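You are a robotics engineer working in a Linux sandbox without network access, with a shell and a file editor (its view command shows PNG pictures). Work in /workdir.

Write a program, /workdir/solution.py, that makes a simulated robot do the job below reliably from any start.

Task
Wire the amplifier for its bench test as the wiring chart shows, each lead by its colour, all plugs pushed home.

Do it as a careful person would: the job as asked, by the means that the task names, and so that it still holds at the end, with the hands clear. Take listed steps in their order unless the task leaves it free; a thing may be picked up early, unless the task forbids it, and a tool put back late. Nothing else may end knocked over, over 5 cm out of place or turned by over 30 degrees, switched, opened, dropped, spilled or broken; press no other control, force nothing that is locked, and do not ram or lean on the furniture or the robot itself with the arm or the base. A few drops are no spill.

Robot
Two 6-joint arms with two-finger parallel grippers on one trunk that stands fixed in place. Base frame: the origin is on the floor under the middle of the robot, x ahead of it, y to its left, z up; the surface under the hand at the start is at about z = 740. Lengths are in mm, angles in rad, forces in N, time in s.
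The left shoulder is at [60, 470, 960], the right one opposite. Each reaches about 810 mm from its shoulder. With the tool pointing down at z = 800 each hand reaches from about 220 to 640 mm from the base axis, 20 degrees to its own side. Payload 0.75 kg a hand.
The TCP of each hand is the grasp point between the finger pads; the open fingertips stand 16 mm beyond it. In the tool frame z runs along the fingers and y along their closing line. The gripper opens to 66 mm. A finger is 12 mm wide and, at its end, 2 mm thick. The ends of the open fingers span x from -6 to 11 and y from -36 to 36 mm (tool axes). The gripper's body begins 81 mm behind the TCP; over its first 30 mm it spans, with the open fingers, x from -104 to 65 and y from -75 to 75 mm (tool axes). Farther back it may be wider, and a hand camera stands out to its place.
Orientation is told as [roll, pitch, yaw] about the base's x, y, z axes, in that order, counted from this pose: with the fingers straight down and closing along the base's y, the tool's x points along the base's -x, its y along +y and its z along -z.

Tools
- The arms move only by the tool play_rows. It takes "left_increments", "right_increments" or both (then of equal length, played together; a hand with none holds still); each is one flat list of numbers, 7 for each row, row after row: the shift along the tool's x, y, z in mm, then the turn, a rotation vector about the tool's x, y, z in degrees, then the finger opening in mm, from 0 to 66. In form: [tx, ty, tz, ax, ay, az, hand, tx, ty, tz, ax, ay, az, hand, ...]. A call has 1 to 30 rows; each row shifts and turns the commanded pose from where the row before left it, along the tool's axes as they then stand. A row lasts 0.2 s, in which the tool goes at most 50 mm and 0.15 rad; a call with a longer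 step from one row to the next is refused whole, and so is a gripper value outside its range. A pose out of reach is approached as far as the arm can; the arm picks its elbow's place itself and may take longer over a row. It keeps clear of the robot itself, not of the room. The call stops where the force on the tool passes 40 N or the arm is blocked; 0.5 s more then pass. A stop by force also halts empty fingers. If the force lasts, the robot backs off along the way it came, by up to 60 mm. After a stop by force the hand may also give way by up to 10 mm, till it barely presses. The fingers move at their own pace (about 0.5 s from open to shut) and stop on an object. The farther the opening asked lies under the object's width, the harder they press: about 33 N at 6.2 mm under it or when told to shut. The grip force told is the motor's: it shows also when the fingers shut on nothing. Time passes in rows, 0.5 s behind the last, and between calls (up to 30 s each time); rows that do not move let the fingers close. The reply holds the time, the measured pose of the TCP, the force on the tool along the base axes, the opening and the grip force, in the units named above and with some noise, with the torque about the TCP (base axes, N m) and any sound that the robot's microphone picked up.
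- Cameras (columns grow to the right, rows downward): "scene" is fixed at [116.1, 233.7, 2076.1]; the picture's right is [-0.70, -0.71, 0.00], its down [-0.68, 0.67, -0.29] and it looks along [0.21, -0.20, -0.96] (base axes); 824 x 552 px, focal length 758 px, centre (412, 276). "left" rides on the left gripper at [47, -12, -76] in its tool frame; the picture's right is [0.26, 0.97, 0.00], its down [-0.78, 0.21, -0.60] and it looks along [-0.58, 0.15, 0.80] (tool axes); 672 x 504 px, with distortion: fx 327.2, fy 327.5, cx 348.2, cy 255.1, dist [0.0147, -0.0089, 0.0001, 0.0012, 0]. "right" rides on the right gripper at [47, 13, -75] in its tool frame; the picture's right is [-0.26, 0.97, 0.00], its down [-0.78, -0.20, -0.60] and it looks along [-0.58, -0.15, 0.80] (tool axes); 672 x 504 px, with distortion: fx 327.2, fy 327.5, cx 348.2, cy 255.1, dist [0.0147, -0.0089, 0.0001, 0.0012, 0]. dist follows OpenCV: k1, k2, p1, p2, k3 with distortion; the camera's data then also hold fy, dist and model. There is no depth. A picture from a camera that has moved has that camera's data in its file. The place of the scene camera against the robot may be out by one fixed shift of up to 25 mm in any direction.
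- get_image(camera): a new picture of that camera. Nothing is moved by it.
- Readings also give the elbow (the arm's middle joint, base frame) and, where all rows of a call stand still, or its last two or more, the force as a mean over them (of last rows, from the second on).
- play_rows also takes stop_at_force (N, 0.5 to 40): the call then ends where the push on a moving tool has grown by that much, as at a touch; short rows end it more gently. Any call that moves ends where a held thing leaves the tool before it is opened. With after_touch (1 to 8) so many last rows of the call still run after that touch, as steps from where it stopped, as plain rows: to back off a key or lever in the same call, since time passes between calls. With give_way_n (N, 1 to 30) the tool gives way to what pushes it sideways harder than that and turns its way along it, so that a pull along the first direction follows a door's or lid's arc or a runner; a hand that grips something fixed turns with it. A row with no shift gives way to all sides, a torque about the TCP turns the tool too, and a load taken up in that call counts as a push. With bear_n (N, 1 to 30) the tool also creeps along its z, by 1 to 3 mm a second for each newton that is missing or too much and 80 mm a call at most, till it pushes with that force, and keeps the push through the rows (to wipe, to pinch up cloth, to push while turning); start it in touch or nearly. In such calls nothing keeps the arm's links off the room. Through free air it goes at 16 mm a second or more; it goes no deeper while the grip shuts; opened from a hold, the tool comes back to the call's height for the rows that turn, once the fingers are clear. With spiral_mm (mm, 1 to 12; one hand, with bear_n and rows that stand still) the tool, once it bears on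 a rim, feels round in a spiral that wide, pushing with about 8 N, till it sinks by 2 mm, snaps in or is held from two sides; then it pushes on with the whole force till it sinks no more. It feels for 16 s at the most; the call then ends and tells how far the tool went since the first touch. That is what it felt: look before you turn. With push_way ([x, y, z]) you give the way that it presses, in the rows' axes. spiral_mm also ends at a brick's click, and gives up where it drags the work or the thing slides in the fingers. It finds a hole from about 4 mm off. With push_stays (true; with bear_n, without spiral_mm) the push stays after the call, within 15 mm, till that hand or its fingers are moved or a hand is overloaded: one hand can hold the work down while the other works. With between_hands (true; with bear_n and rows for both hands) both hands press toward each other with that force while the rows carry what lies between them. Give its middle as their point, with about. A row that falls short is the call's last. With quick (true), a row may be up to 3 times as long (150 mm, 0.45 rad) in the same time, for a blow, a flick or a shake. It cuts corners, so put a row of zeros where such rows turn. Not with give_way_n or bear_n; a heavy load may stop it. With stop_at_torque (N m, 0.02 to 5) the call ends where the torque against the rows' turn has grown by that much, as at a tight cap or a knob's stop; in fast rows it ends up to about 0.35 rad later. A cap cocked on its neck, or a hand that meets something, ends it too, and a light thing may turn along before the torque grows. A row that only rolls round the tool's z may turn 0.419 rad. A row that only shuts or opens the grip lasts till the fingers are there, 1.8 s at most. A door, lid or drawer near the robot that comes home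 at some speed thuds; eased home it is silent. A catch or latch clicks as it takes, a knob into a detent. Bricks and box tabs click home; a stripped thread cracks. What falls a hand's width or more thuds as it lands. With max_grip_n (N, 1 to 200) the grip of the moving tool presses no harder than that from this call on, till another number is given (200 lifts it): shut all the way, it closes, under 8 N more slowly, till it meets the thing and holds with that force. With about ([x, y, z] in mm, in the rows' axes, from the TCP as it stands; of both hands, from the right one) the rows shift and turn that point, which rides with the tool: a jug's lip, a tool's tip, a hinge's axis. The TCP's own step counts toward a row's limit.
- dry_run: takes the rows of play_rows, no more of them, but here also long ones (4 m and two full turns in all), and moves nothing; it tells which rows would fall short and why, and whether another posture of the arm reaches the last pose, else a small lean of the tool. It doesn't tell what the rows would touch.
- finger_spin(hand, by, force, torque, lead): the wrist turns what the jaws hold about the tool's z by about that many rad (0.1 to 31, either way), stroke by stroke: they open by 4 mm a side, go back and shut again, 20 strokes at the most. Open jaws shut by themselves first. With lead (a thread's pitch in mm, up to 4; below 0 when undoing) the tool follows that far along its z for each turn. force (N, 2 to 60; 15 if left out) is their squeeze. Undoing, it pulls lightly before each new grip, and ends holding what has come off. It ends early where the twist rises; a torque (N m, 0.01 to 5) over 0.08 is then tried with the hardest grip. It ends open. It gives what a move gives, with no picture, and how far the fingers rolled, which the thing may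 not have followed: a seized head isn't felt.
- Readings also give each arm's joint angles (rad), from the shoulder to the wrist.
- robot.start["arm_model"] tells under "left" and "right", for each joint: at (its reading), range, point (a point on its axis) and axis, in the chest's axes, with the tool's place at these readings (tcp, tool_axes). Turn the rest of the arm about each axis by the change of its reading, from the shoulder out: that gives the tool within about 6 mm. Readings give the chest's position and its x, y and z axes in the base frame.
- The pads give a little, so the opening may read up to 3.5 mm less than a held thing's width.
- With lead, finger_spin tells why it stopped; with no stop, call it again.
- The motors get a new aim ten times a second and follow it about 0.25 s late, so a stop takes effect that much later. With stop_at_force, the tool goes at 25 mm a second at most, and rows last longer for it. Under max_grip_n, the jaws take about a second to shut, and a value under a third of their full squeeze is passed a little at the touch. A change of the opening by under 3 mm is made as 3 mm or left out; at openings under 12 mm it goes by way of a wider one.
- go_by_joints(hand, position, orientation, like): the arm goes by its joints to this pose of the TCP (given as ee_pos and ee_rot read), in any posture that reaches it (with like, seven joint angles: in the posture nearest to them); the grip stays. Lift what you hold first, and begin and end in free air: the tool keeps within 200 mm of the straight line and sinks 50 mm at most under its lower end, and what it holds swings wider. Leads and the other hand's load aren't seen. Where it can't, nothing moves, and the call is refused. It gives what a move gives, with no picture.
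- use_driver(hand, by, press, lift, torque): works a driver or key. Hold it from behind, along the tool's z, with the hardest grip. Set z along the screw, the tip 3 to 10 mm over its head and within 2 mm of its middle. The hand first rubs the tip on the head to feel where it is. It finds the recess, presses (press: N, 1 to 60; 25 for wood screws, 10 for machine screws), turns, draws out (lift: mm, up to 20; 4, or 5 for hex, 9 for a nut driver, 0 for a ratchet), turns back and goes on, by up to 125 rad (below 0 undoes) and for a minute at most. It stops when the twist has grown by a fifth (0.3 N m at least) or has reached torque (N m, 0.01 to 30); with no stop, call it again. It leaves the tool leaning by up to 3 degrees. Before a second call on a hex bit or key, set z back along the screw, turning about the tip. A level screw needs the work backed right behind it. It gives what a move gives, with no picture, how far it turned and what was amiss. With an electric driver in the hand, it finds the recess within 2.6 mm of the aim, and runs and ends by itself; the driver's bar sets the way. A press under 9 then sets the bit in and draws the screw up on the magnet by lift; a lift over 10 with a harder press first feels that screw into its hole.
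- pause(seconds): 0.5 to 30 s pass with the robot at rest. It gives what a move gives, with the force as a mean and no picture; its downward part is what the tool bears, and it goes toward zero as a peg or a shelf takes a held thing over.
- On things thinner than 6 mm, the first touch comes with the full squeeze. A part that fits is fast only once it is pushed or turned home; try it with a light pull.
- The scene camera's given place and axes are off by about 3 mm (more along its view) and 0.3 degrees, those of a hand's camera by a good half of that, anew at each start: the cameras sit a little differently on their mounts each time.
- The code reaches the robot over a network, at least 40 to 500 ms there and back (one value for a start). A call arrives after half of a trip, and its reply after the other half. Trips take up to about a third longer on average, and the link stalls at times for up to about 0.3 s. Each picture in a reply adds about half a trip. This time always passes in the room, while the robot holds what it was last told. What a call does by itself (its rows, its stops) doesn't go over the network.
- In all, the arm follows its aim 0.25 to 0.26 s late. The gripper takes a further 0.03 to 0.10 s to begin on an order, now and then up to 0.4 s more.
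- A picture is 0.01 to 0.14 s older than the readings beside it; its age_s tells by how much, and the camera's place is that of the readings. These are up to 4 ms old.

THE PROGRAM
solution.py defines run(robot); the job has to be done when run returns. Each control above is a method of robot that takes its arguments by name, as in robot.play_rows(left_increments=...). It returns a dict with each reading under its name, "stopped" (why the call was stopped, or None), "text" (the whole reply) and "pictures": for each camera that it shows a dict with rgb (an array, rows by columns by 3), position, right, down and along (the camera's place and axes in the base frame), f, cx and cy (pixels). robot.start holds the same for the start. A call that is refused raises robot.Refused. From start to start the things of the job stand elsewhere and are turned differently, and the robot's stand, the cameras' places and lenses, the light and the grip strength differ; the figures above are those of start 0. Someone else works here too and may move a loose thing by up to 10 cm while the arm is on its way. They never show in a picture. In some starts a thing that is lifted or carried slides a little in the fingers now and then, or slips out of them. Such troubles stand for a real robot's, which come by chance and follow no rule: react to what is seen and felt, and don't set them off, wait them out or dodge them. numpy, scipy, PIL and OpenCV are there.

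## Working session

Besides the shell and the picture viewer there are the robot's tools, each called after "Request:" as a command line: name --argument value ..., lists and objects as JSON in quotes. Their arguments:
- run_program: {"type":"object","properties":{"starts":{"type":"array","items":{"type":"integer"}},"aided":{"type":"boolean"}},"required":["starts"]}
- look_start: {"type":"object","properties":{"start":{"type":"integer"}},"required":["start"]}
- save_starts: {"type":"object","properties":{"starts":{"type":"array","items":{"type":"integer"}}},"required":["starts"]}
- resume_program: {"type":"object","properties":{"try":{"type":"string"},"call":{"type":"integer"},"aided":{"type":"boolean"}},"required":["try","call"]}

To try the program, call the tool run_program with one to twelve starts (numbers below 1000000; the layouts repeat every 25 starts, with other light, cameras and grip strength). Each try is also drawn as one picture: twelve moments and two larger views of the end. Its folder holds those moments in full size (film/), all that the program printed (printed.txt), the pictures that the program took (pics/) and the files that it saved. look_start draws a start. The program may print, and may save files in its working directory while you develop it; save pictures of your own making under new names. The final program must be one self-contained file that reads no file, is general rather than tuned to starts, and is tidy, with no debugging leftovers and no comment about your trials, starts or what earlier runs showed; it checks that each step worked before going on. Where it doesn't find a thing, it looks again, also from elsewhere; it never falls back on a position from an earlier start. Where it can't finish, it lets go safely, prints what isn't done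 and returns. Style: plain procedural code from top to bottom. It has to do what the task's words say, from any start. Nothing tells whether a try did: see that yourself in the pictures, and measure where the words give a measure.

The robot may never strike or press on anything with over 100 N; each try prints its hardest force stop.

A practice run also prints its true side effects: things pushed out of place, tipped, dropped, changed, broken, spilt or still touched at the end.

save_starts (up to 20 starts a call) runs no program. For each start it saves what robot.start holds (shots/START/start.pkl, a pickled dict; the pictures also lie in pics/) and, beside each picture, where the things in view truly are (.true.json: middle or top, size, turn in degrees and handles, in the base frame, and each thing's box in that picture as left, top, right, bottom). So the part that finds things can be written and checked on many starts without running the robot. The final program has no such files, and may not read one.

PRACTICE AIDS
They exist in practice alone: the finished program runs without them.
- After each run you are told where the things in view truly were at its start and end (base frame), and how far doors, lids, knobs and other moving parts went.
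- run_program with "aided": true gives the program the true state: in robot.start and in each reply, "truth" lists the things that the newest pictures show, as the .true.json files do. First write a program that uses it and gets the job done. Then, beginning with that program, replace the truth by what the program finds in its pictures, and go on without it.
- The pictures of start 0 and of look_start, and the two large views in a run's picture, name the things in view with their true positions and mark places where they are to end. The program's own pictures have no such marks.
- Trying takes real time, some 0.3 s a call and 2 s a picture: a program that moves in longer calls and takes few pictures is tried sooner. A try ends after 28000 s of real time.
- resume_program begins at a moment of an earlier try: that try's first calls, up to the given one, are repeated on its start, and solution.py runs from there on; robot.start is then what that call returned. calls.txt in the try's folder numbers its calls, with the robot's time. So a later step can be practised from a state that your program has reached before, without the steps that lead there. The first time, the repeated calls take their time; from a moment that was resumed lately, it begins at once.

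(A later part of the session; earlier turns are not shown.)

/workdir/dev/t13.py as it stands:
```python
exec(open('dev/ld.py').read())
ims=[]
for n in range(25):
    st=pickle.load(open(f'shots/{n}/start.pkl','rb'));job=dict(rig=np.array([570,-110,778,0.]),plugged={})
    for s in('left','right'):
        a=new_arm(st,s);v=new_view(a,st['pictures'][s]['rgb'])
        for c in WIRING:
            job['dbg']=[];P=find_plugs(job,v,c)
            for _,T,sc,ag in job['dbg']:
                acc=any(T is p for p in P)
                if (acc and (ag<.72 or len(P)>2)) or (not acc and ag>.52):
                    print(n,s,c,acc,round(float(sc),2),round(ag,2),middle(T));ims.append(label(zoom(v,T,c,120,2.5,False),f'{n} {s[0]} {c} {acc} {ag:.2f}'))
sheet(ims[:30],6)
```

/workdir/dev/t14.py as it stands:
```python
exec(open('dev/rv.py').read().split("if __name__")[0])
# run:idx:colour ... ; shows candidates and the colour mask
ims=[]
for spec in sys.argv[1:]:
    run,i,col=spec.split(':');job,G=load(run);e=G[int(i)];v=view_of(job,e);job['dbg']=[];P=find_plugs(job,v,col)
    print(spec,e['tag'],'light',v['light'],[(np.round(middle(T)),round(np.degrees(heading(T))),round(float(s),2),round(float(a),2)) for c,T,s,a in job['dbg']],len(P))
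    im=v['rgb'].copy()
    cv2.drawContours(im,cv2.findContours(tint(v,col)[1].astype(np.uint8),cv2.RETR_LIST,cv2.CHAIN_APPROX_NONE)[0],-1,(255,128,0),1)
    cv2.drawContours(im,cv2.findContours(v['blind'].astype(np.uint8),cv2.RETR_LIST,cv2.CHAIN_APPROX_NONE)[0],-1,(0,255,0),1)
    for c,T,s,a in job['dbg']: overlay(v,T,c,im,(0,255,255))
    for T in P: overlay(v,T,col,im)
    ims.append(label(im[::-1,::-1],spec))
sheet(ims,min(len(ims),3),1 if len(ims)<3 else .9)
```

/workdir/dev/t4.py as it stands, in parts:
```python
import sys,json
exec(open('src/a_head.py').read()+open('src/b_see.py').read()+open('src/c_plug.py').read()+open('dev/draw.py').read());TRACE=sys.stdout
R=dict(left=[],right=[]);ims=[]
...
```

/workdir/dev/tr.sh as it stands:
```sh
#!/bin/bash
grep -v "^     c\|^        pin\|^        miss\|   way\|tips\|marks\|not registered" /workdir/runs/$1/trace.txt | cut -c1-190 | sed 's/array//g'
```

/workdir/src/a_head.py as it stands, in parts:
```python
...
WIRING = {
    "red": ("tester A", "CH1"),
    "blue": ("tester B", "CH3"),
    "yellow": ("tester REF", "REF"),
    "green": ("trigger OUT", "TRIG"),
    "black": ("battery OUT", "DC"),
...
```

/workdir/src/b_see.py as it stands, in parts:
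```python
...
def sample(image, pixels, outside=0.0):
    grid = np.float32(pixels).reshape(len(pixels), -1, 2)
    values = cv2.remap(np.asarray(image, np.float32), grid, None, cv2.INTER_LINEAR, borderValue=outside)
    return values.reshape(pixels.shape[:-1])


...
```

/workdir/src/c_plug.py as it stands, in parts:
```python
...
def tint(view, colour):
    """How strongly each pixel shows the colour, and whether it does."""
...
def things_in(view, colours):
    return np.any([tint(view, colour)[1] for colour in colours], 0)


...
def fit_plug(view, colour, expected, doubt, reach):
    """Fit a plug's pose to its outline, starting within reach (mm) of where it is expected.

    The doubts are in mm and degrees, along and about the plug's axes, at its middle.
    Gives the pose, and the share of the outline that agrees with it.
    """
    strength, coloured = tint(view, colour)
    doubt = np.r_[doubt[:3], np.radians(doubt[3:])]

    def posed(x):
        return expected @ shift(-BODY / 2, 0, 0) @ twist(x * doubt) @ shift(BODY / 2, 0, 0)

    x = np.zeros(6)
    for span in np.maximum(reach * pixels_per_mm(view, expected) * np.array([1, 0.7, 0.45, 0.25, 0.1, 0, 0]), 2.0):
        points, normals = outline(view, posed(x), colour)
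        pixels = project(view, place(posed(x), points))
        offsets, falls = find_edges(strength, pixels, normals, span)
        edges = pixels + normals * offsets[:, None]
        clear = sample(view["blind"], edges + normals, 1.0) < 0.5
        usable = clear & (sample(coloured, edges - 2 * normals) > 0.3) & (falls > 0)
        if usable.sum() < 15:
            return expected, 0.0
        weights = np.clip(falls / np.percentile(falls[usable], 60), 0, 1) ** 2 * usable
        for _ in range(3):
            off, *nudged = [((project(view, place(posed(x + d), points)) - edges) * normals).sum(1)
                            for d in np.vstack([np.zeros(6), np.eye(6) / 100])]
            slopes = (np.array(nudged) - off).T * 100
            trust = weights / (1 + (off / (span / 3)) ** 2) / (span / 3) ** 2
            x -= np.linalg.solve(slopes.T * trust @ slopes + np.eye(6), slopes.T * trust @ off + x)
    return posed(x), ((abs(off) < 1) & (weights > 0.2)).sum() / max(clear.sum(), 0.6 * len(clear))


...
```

View /workdir/v/black0.png

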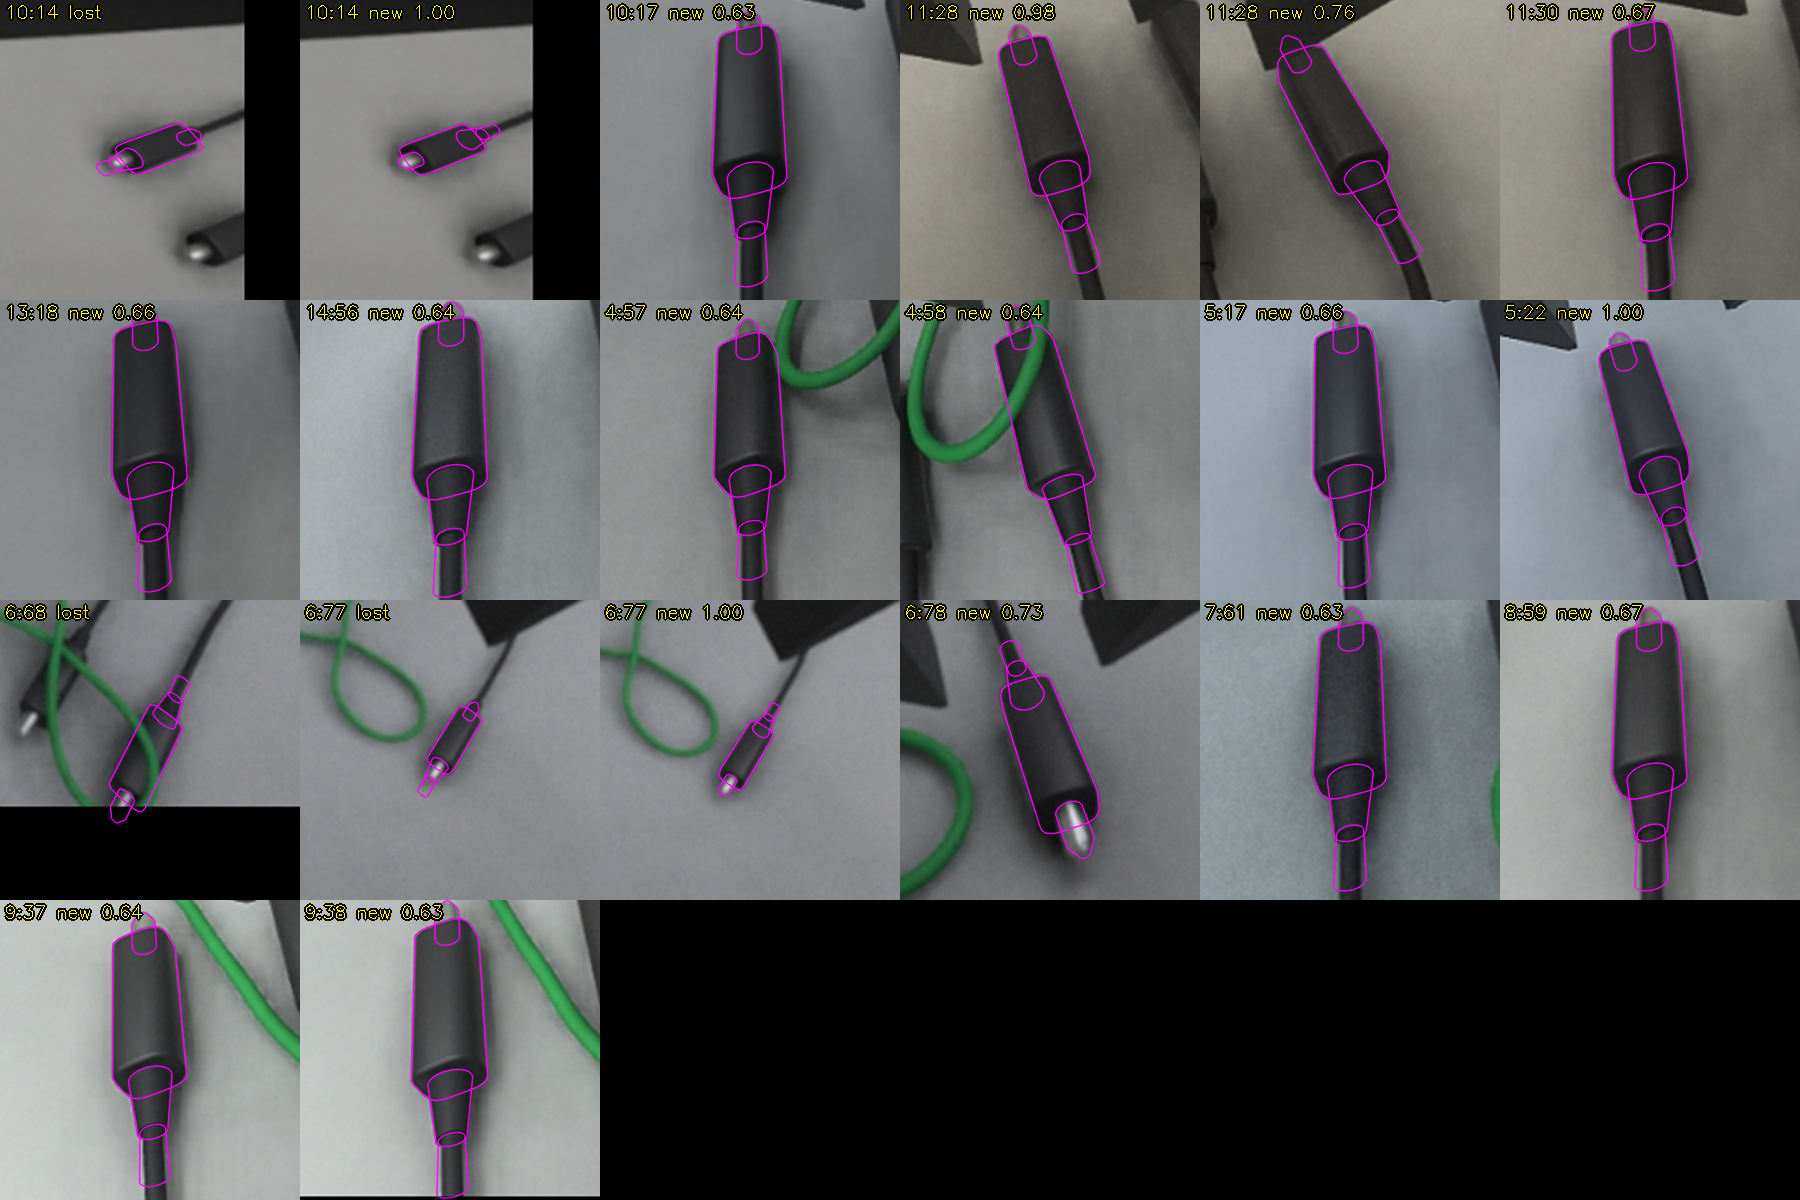

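```bash
cd /workdir && python3 - <<'EOF'
s=open('src/c_plug.py').read()
s=s.replace('''    strength, coloured = tint(view, colour)
    doubt = np.r_''','''    strength, coloured = tint(view, colour)
    covered = things_in(view, set(WIRING) - {colour, "black"})
    doubt = np.r_''')
s=s.replace('''        clear = sample(view["blind"], edges + normals, 1.0) < 0.5
''','''        clear = sample(view["blind"], edges + normals, 1.0) + sample(covered, pixels - 2 * normals) < 0.5
''')
s=s.replace("(weights > 0.2)).sum()","(weights > 0.08)).sum()")
open('src/c_plug.py','w').write(s)
EOF
(python3 dev/t18.py black 014 > v/black.txt &  python3 dev/t18.py blue 014 013 > v/blue.txt; wait); cat v/black.txt v/blue.txt; (python3 dev/t18.py red 014 > v/red.txt &  python3 dev/t18.py yellow 014 > v/yellow.txt; wait); cat v/red.txt v/yellow.txt; python3 dev/t13.py
```

```text
014_start10 14 scan black LOST [ 375.4 -221.3  747.2]
014_start10 14 scan black NEW [ 374.8 -219.   747.4] 0.80 1.00
014_start10 17 hover black black NEW [ 342.6 -241.   747.3] 0.71 0.71
014_start11 28 hover black black NEW [ 401.7 -112.   747. ] 0.80 1.00
014_start11 28 hover black black NEW [ 439.5 -107.2  746.5] 0.58 0.98
014_start4 58 hover black black NEW [ 369.7 -323.4  745.9] 0.71 0.99
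014_start4 58 hover black black NEW [ 334.2 -309.4  745.8] 0.76 0.67
014_start5 22 hover black black NEW [ 371.7 -311.   747.5] 0.87 1.00
014_start6 67 scan black NEW [ 378.5 -313.5  747.6] 0.59 0.90
014_start6 69 hover black black NEW [ 344.4 -335.4  745.9] 0.61 0.61
014_start6 77 scan black LOST [ 333.2 -350.9  744. ]
014_start6 77 scan black NEW [ 331.9 -349.8  746.5] 0.75 1.00
014_start6 78 hover black black NEW [ 331.8 -352.6  744.4] 0.59 0.92
014_start7 61 hover black black NEW [ 305.8 -239.   746.5] 0.78 0.75
014_start9 37 hover black black NEW [ 317.7 -264.8  746.3] 0.70 0.72
124 122
013_start12 33 scan blue NEW [ 397.4 -114.6  743.5] 0.59 0.91
013_start12 39 scan blue NEW [351.1  -2.6 744.2] 0.87 0.98
013_start12 39 scan blue NEW [358.  -18.2 744.3] 0.72 0.62
013_start12 41 scan blue NEW [350.2   1.2 745.1] 0.74 0.94
013_start12 42 hover blue blue NEW [355.5 -17.3 745.9] 0.72 1.00
013_start12 42 hover blue blue NEW [347.6  -1.6 748.8] 0.68 0.76
013_start12 43 scan blue NEW [350.9  -2.4 743.9] 0.88 0.95
013_start12 43 scan blue NEW [357.8 -17.7 744.4] 0.73 0.61
013_start12 45 scan blue NEW [349.5   0.8 745. ] 0.76 0.97
013_start3 31 hover blue blue NEW [464.5 -36.6 747. ] 0.86 1.00
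013_start3 31 hover blue blue NEW [435.  -60.7 746.4] 0.77 0.86
014_start14 12 scan blue NEW [399.9 -39.2 746. ] 0.60 0.86
195 195
014_start15 78 scan red LOST [ 539.5 -123.9  746.9]
014_start8 27 scan red LOST [541.1 -24.4 743.5]
171 169
014_start10 73 scan yellow NEW [369.  -72.2 746.9] 0.85 0.83
014_start16 12 scan yellow NEW [284.7 -53.7 745.8] 0.62 0.89
014_start4 14 scan yellow LOST [328.   19.9 745.9]
014_start4 14 scan yellow LOST [294.5  28.6 744.4]
014_start4 75 scan yellow NEW [293.8  27.8 745.6] 0.86 0.85
014_start4 82 scan yellow NEW [308.1  -3.3 744. ] 0.89 0.93
108 106
0 right yellow True 0.58 0.65 [311.7  32.5 746.3]
8 left blue False 0.65 0.6 [ 368.8 -202.5  748.1]
8 left blue False 0.64 0.6 [ 368.8 -202.5  748.1]
13 right blue False 0.54 0.64 [366.9  38.  746.2]
23 right yellow False 0.65 0.59 [372.9 -99.3 745.3]
23 right yellow False 0.65 0.59 [372.9 -99.3 745.3]
```

```bash
cd /workdir && python3 dev/t14.py 014_start15:78:red 014_start8:27:red 014_start4:14:yellow 014_start4:75:yellow 014_start10:73:yellow 014_start15:80:red; dev/tr.sh 014_start15 | awk '/PIC 68 /,/PIC 84 /' | cut -c1-170
```

```text
014_start15:78:red scan light 172.0 [(array([ 539., -124.,  746.]), -80, 0.6, 0.0), (array([ 538., -124.,  746.]), -70, 0.51, 0.0)] 0
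014_start8:27:red scan light 173.0 [(array([538., -20., 745.]), -80, 0.6, 0.0), (array([538., -20., 745.]), -80, 0.59, 0.0)] 0
014_start4:14:yellow scan light 158.0 [(array([328.,  20., 746.]), -118, 0.84, 0.57), (array([294.,  29., 744.]), -118, 0.86, 0.56), (array([294.,  29., 744.]), -118, 0.86, 0.56), (array([328.,  20., 746.]), -118, 0.84, 0.57), (array([328.,  22., 746.]), -118, 0.84, 0.51)] 0
014_start4:75:yellow scan light 160.0 [(array([310.,  -3., 746.]), -137, 0.8, 0.52), (array([308.,  -6., 746.]), -137, 0.79, 0.68), (array([294.,  28., 746.]), -118, 0.86, 0.85)] 2
014_start10:73:yellow scan light 142.0 [(array([369., -72., 747.]), -71, 0.85, 0.83)] 1
014_start15:80:red near red light 149.0 [(array([ 538., -122.,  746.]), -75, 0.72, 1.0)] 1
   PIC 68 scan
   found red [([387.2, -64.2, 745.4, -83.7])]
   PIC 69 scan
   found red [([386.4, -65. , 745.3, -83.4])]
   PIC 70 scan
   found red []
== direct red tester A 1.17 ('left', {'tilt': 25, 'along': 16, 'roll': 0, 'flip': 0, 'height': 1.0, 'opening': 23.7}, 'crowd 0.00')
   PIC 71 hover red
   hover [ 0.1  1.7 -0.  -2.2  1.1 -0.1]
   crowding 0.00 more 0.00
   off [ 0.3 -0.   0.8]
   PIC 72 near red
   near [-0.4 -0.1  0.3  0.8 -0.2  0.2] agree 0.98 [387.8 -64.5 746.1] [-0.3  7. ]
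   off [-0.5 -0.9  0.5]
   PIC 73 held tester A
   held [ 1.4  0.2  0.  -2.1  0.3  0.2] agree 0.92 first 0.92
   roll 10.0 0.5557413032586491
   PIC 74 close tester A
   held [-0.2  0.   0.  -0.  -0.  -0.2] agree 0.79 first 0.79
   socket 0.80060375 [0.  0.1 0.6]
   HOME tester A
   PIC 75 scan
   found red []
   PIC 76 scan
   found red []
   PIC 77 scan
   found red []
   PIC 78 scan
   found red [([ 539.5, -123.9,  746.9,  -74.7])]
== direct red CH1 inf False
== relay 6.22 ('right', {'tilt': 0, 'along': 16, 'roll': -32, 'flip': 1, 'height': 1.0, 'opening': 20.7}, ([390. , -30. , 746.9, -74.7]), 'crowd 0.00')
   PIC 79 hover red
   hover [ -2.1  -0.7  -0.6 -33.7  -1.3  -0.1]
   crowding 0.00 more 0.00
   off [1.5 0.1 0.7]
   PIC 80 near red
   near [ 0.2 -0.9  0.6  1.3 -0.2 -0.2] agree 1.00 [ 538.1 -122.3  746.3] [ 1.6 -0.4]
   off [ 0.7 -0.   0.3]
!! setback the fingers didn't close on the red plug alone
   PIC 81 scan
   found red []
   PIC 82 scan
   found red []
   PIC 83 scan
   found red []
   PIC 84 scan
```

View /workdir/v/a.png

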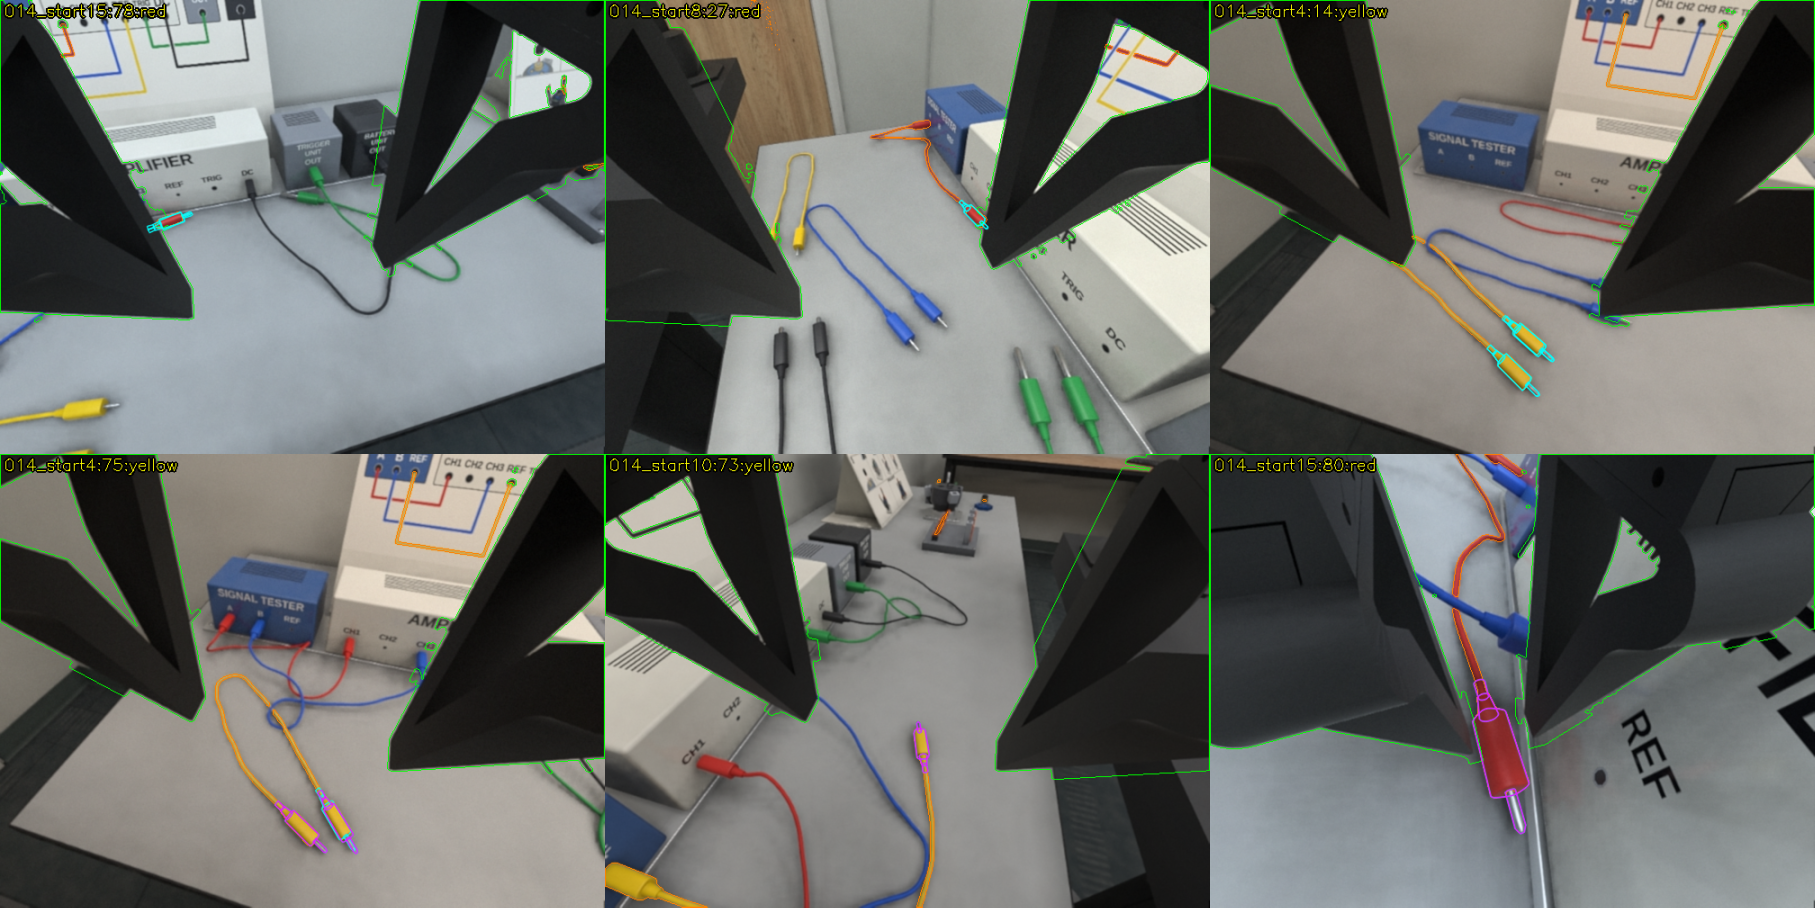

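```bash
cd /workdir; ls; wc -l src/*.py; cat src/a_head.py
```

```text
bak
build.sh
dev
pics
runs
shots
solution.py
src
st_.py
start0
trace.txt
v
  238 src/a_head.py
  290 src/b_see.py
  267 src/c_plug.py
  155 src/d_move.py
  168 src/e_plan.py
  418 src/f_steps.py
 1536 total
"""Wire the amplifier for its bench test.

The lettering on the boxes tells where the rig stands and how far each arm's readings are off.
Each plug is then found on the table, gripped by its body, measured in the fingers and pushed
into its socket till it snaps. Lengths are in mm and angles in rad, unless degrees are named.
"""
import itertools
import re

import cv2
import numpy as np
from scipy.optimize import least_squares
from scipy.spatial.transform import Rotation
import pickle, time, os  # DEV
np.set_printoptions(precision=1, suppress=True, linewidth=220)  # DEV
LOG = []  # DEV
def say(*a): print(*a, file=TRACE, flush=True)  # DEV
TRACE = open("trace.txt", "w")  # DEV

# The wiring chart: each lead's two sockets.
WIRING = {
    "red": ("tester A", "CH1"),
    "blue": ("tester B", "CH3"),
    "yellow": ("tester REF", "REF"),
    "green": ("trigger OUT", "TRIG"),
    "black": ("battery OUT", "DC"),
}
COLOURS = {socket: colour for colour, sockets in WIRING.items() for socket in sockets}

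# The rig's frame lies amid the amplifier's sockets: x into the fronts, y to the left, z up.
TABLE = 740.0
SOCKET_HEIGHT = 38.0
SOCKETS = {  # y, diameter of the hole
    "tester A": (320, 4.4), "tester B": (270, 4.4), "tester REF": (220, 4.4),
    "CH1": (130, 4.4), "CH2": (78, 4.4), "CH3": (26, 4.4), "REF": (-26, 4.4),
    "TRIG": (-78, 7.0), "DC": (-130, 6.0), "trigger OUT": (-230, 7.0), "battery OUT": (-335, 6.0),
}
BOXES = [  # y, half width, z of the top, grey of the front
    (270, 85, 54, 65), (0, 165, 70, 170), (-230, 45, 54, 110), (-335, 40, 54, 50),
]
TITLES = [  # text, y, z, size of the type
    ("SIGNAL TESTER", 270, 41.4, 16.6), ("AMPLIFIER", 0, 54.1, 22.7),
    ("TRIGGER", -230, 44, 11.1), ("UNIT", -230, 32, 11.1),
    ("BATTERY", -335, 44, 11.0), ("UNIT", -335, 32, 11.1),
]
LETTERING = TITLES + [(name.split()[-1], y, 17.1, 12.5) for name, (y, _) in SOCKETS.items()]
LETTER_WIDTHS = {"ABCDHNRU": 72, "EPSY": 67, "FLT": 61, "GO": 78, "I ": 28, "M": 83, "123": 56}
PANEL_SCALE = 3  # pixels per mm in the drawing of the fronts
PANEL_CORNER = (380, 90)  # y and z of that drawing's first pixel

# A plug's frame lies where its pin leaves its body, with x along the pin.
BODY, BOOT = 32.0, 10.0
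PLUGS = {  # half width of the body, how square it is, pin length, pin radius
    "red": (6.35, 3.6, 14.0, 1.9), "blue": (6.35, 3.6, 14.0, 1.9), "yellow": (6.35, 3.6, 14.0, 1.9),
    "green": (7.32, 3.6, 30.0, 3.2), "black": (6.27, 4.4, 9.5, 2.75),
}
HELD_DOUBT = (3, 0.7, 2, 10, 3, 1.5)  # of a plug's pose in the fingers: mm and degrees

MAP_CORNER, MAP_SIZE = (170, -540), (420, 940)  # the part of the table that is mapped

# The hand, in the tool's frame.
OPEN = 66.0
FINGER = [  # sections: z, x from and to, y from and to (beyond half the opening)
    (16, -1, 8, 0, 2), (-38, -20, 17.5, 4, 25), (-50, -24, 27, 5, 27), (-62, -28, 29, 6, 28),
    (-81, -22, 22, 6, 28),
]
HAND_BLOCKS = [  # lowest and highest corners of the rail, the two cameras and the wrist
    ((-38, -75, -115), (32, 75, -81)), ((-112, -22, -145), (-40, 22, -81)),
    ((32, -26, -97), (65, 26, -68)), ((-36, -36, -230), (36, 36, -115)),
]

# The arms' joints, counted as in link_frames.
JOINT_AXES = (2, 1, 1, 2, 1, 2)
JOINT_LOW = np.array([-1.9, -0.6, 0.42, -2.9, 0.25, -2.9])
JOINT_HIGH = np.array([1.9, 1.33, 2.7, 2.9, 2.05, 2.9])
STIFFNESS = np.array([190, 330, 385, 70, 140, 20]) * 1000.0  # N mm per rad
DEAD_BAND = np.array([1.5, 3, 4, 1.5, 1.5, 1.5]) / 1000  # a joint isn't turned back for less
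LAG_GAINS = np.array([0.8, 1, 1, 0.6, 0.6, 0.6])
SAG_SHARE = np.array([0.75, 0.5, 0.75, 0.75, 0.75, 0.75])  # of a miss; the rest is put down to friction
# How far an arm may be off: joint offsets, sag, shift and turn of its camera on the mount.
ARM_DOUBT = np.array([0.03, 0.02, 0.02, 0.05, 0.05, 0.05] + [0.008] * 4 + [1.5] * 3 + [0.004] * 3)
RIG_GUESS = np.array([530.0, -110.0, TABLE + SOCKET_HEIGHT, 0.0])
RIG_DOUBT = np.array([80.0, 150.0, 1.0, 0.15])

# Places to look from: x, y, z, yaw and tilt of the tool in degrees.
PANEL_VIEWS = {
    "left": [(330, 60, 950, 0, 42), (370, 200, 920, 0, 40), (370, 90, 900, -45, 28),
             (350, -40, 900, -10, 35), (420, 150, 850, -5, 25), (370, 40, 890, 30, 25)],
    "right": [(330, -130, 950, 0, 42), (370, -330, 920, 0, 40), (370, -210, 900, 45, 25),
              (350, -10, 900, 10, 35), (420, -280, 850, 5, 25), (370, -170, 890, -30, 25)],
}
TABLE_VIEWS = [
    ("left", (350, 40, 980, 0, 15)), ("left", (250, 40, 980, 0, 8)),
    ("right", (350, -240, 980, 0, 15)), ("right", (250, -240, 980, 0, 8)),
    ("left", (370, 60, 960, -90, 10)), ("right", (370, -240, 960, 90, 10)),
    ("left", (370, 260, 960, -90, 10)), ("right", (370, -440, 960, 90, 10)),
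]
# The same in a socket's frame.
SOCKET_VIEWS = [(-35, 0, 110, 0, -5), (-65, 0, 95, 0, 25), (-75, 50, 95, -35, 25), (-75, -50, 95, 35, 25)]
PARKED = (290, 400, 1000)

HOVER = 55.0  # how far back along the fingers the hand waits before a grip
AWKWARD = 3.0  # the cost of a grip above which the plug is better laid down elsewhere first
CORD_REACH = 400.0  # how far a plug may be taken from its lead's other end
PROBES = [(0, 0), (0, 2), (0, -2), (2, 0), (-2, 0)]  # where a pin tries for its hole: y, z
ROUNDS, TRIES = 4, 7  # over all sockets, and for each socket in a round


class Setback(Exception):
    """A step didn't work out."""


# ---------------------------------------------------------------- poses and kinematics

def shift(x, y, z):
    T = np.eye(4)
    T[:3, 3] = x, y, z
    return T


def turn(axis, angle):
    """The turn about the x, y or z axis (0, 1, 2) for one angle or an array of them."""
    i, j = (axis + 1) % 3, (axis + 2) % 3
    T = np.zeros(np.shape(angle) + (4, 4))
    T[..., 3, 3] = T[..., axis, axis] = 1
    T[..., i, i] = T[..., j, j] = np.cos(angle)
    T[..., j, i] = np.sin(angle)
    T[..., i, j] = -np.sin(angle)
    return T


def twist(step):
    """The pose made of a shift and a rotation vector."""
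    T = shift(*step[:3])
    T[:3, :3] = cv2.Rodrigues(np.array(step[3:], float))[0]
    return T


def untwist(T):
    return np.r_[T[:3, 3], Rotation.from_matrix(T[:3, :3]).as_rotvec()]


def inverse(T):
    return np.linalg.inv(T)


def place(T, points):
    return np.asarray(points, float) @ T[:3, :3].T + T[:3, 3]


def heading(T):
    return np.arctan2(T[1, 0], T[0, 0])


def lean(tilt, roll=0.0):
    """The tool pointing down, then forward by tilt and to the left by roll (degrees)."""
    return turn(0, np.radians(roll)) @ turn(1, np.pi - np.radians(tilt))


def link_frames(arm, q):
    """The frames of the six joints and of the tool, for one posture or an array of them."""
    frames, T = [], shift(*arm["shoulder"])
    for axis, angle, length in zip(JOINT_AXES, np.moveaxis(q, -1, 0), arm["lengths"]):
        frames.append(T @ turn(axis, angle))
        T = frames[-1] @ shift(0, 0, length)
    return frames + [T]


def forward(arm, q):
    return link_frames(arm, q)[-1]


def levers(arm, q):
    """How the TCP moves with each joint."""
    *frames, tool = link_frames(arm, q)
    return np.stack([np.cross(F[..., :3, axis], tool[..., :3, 3] - F[..., :3, 3])
                     for F, axis in zip(frames, JOINT_AXES)], -2)


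def posture(arm, T):
    """The joint angles for a tool pose; out of reach, the elbow comes out straight."""
    _, upper, fore, _, _, hand = arm["lengths"]
    x, y, z = T[:3, 3] - hand * T[:3, 2] - arm["shoulder"]
    cosine = (x * x + y * y + z * z - upper ** 2 - fore ** 2) / (2 * upper * fore)
    bend = np.arccos(np.clip(cosine, -1, 1))
    slope = np.arctan2(np.hypot(x, y), z)
    slope -= np.arctan2(fore * np.sin(bend), upper + fore * np.cos(bend))
    W = (turn(2, np.arctan2(y, x)) @ turn(1, slope + bend)).T @ T
    return np.array([np.arctan2(y, x), slope, bend, np.arctan2(W[1, 2], W[0, 2]),
                     np.arccos(np.clip(W[2, 2], -1, 1)), np.arctan2(W[2, 1], -W[2, 0])])


def joint_errors(arm, q, errors):
    """True angles minus their readings: fixed offsets, and sag under the arm's weight."""
    return errors[:6] + levers(arm, q)[..., 2] / 400 * np.r_[0, errors[6:10], 0]


def true_tool(arm, q=None, errors=None):
    q = arm["q"] if q is None else q
    errors = arm["errors"] if errors is None else errors
    return forward(arm, q + joint_errors(arm, q, errors))


def readings_for(arm, T):
    """The joint readings at which the tool truly is at T."""
    q = posture(arm, T)
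    return q - joint_errors(arm, q - arm["errors"][:6], arm["errors"])


def read_tool(reply, side):
    T = shift(*reply[side + "_ee_pos"])
    T[:3, :3] = Rotation.from_euler("xyz", reply[side + "_ee_rot"]).as_matrix()
    return T @ lean(0)


def new_arm(start, side):
    model, picture = start["arm_model"][side], start["pictures"][side]
    points = np.array(model["point"])
    shoulder, elbow, wrist = points[[1, 3, 5]]
    upper, fore, hand = np.linalg.norm(np.diff([shoulder, elbow, wrist, model["tcp"]], axis=0), axis=1)
    camera = shift(*picture["position"])
    axes = np.transpose([picture["right"], picture["down"], picture["along"]])
    camera[:3, :3] = Rotation.from_matrix(axes).as_matrix()
    tool = read_tool(start, side)
    arm = {
        "side": side, "outward": 1 if side == "left" else -1,
        "shoulder": shoulder + start["chest position"], "lengths": (0, upper, fore, 0, 0, hand),
        "mount": inverse(tool) @ camera, "errors": np.zeros(len(ARM_DOUBT)),
        "lens": (picture["f"], picture.get("fy", picture["f"]), picture["cx"], picture["cy"]),
        "distortion": np.array(picture.get("dist", np.zeros(5)), float),
        "sag": np.array([0, -22, -6, 0, 0, 0]) / 1000, "friction": np.array([3, 17, 7, 2, 3, 2]) / 1000,
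        "way": np.ones(6), "lag doubt": 1.0, "aim": tool, "opening": OPEN, "gap": start[side + "_finger_gap"],
        "held": None, "parked": False, "adrift": True, "fingertips": {-1: [], 1: []},
    }
    arm["q"] = posture(arm, tool)
    return arm
```

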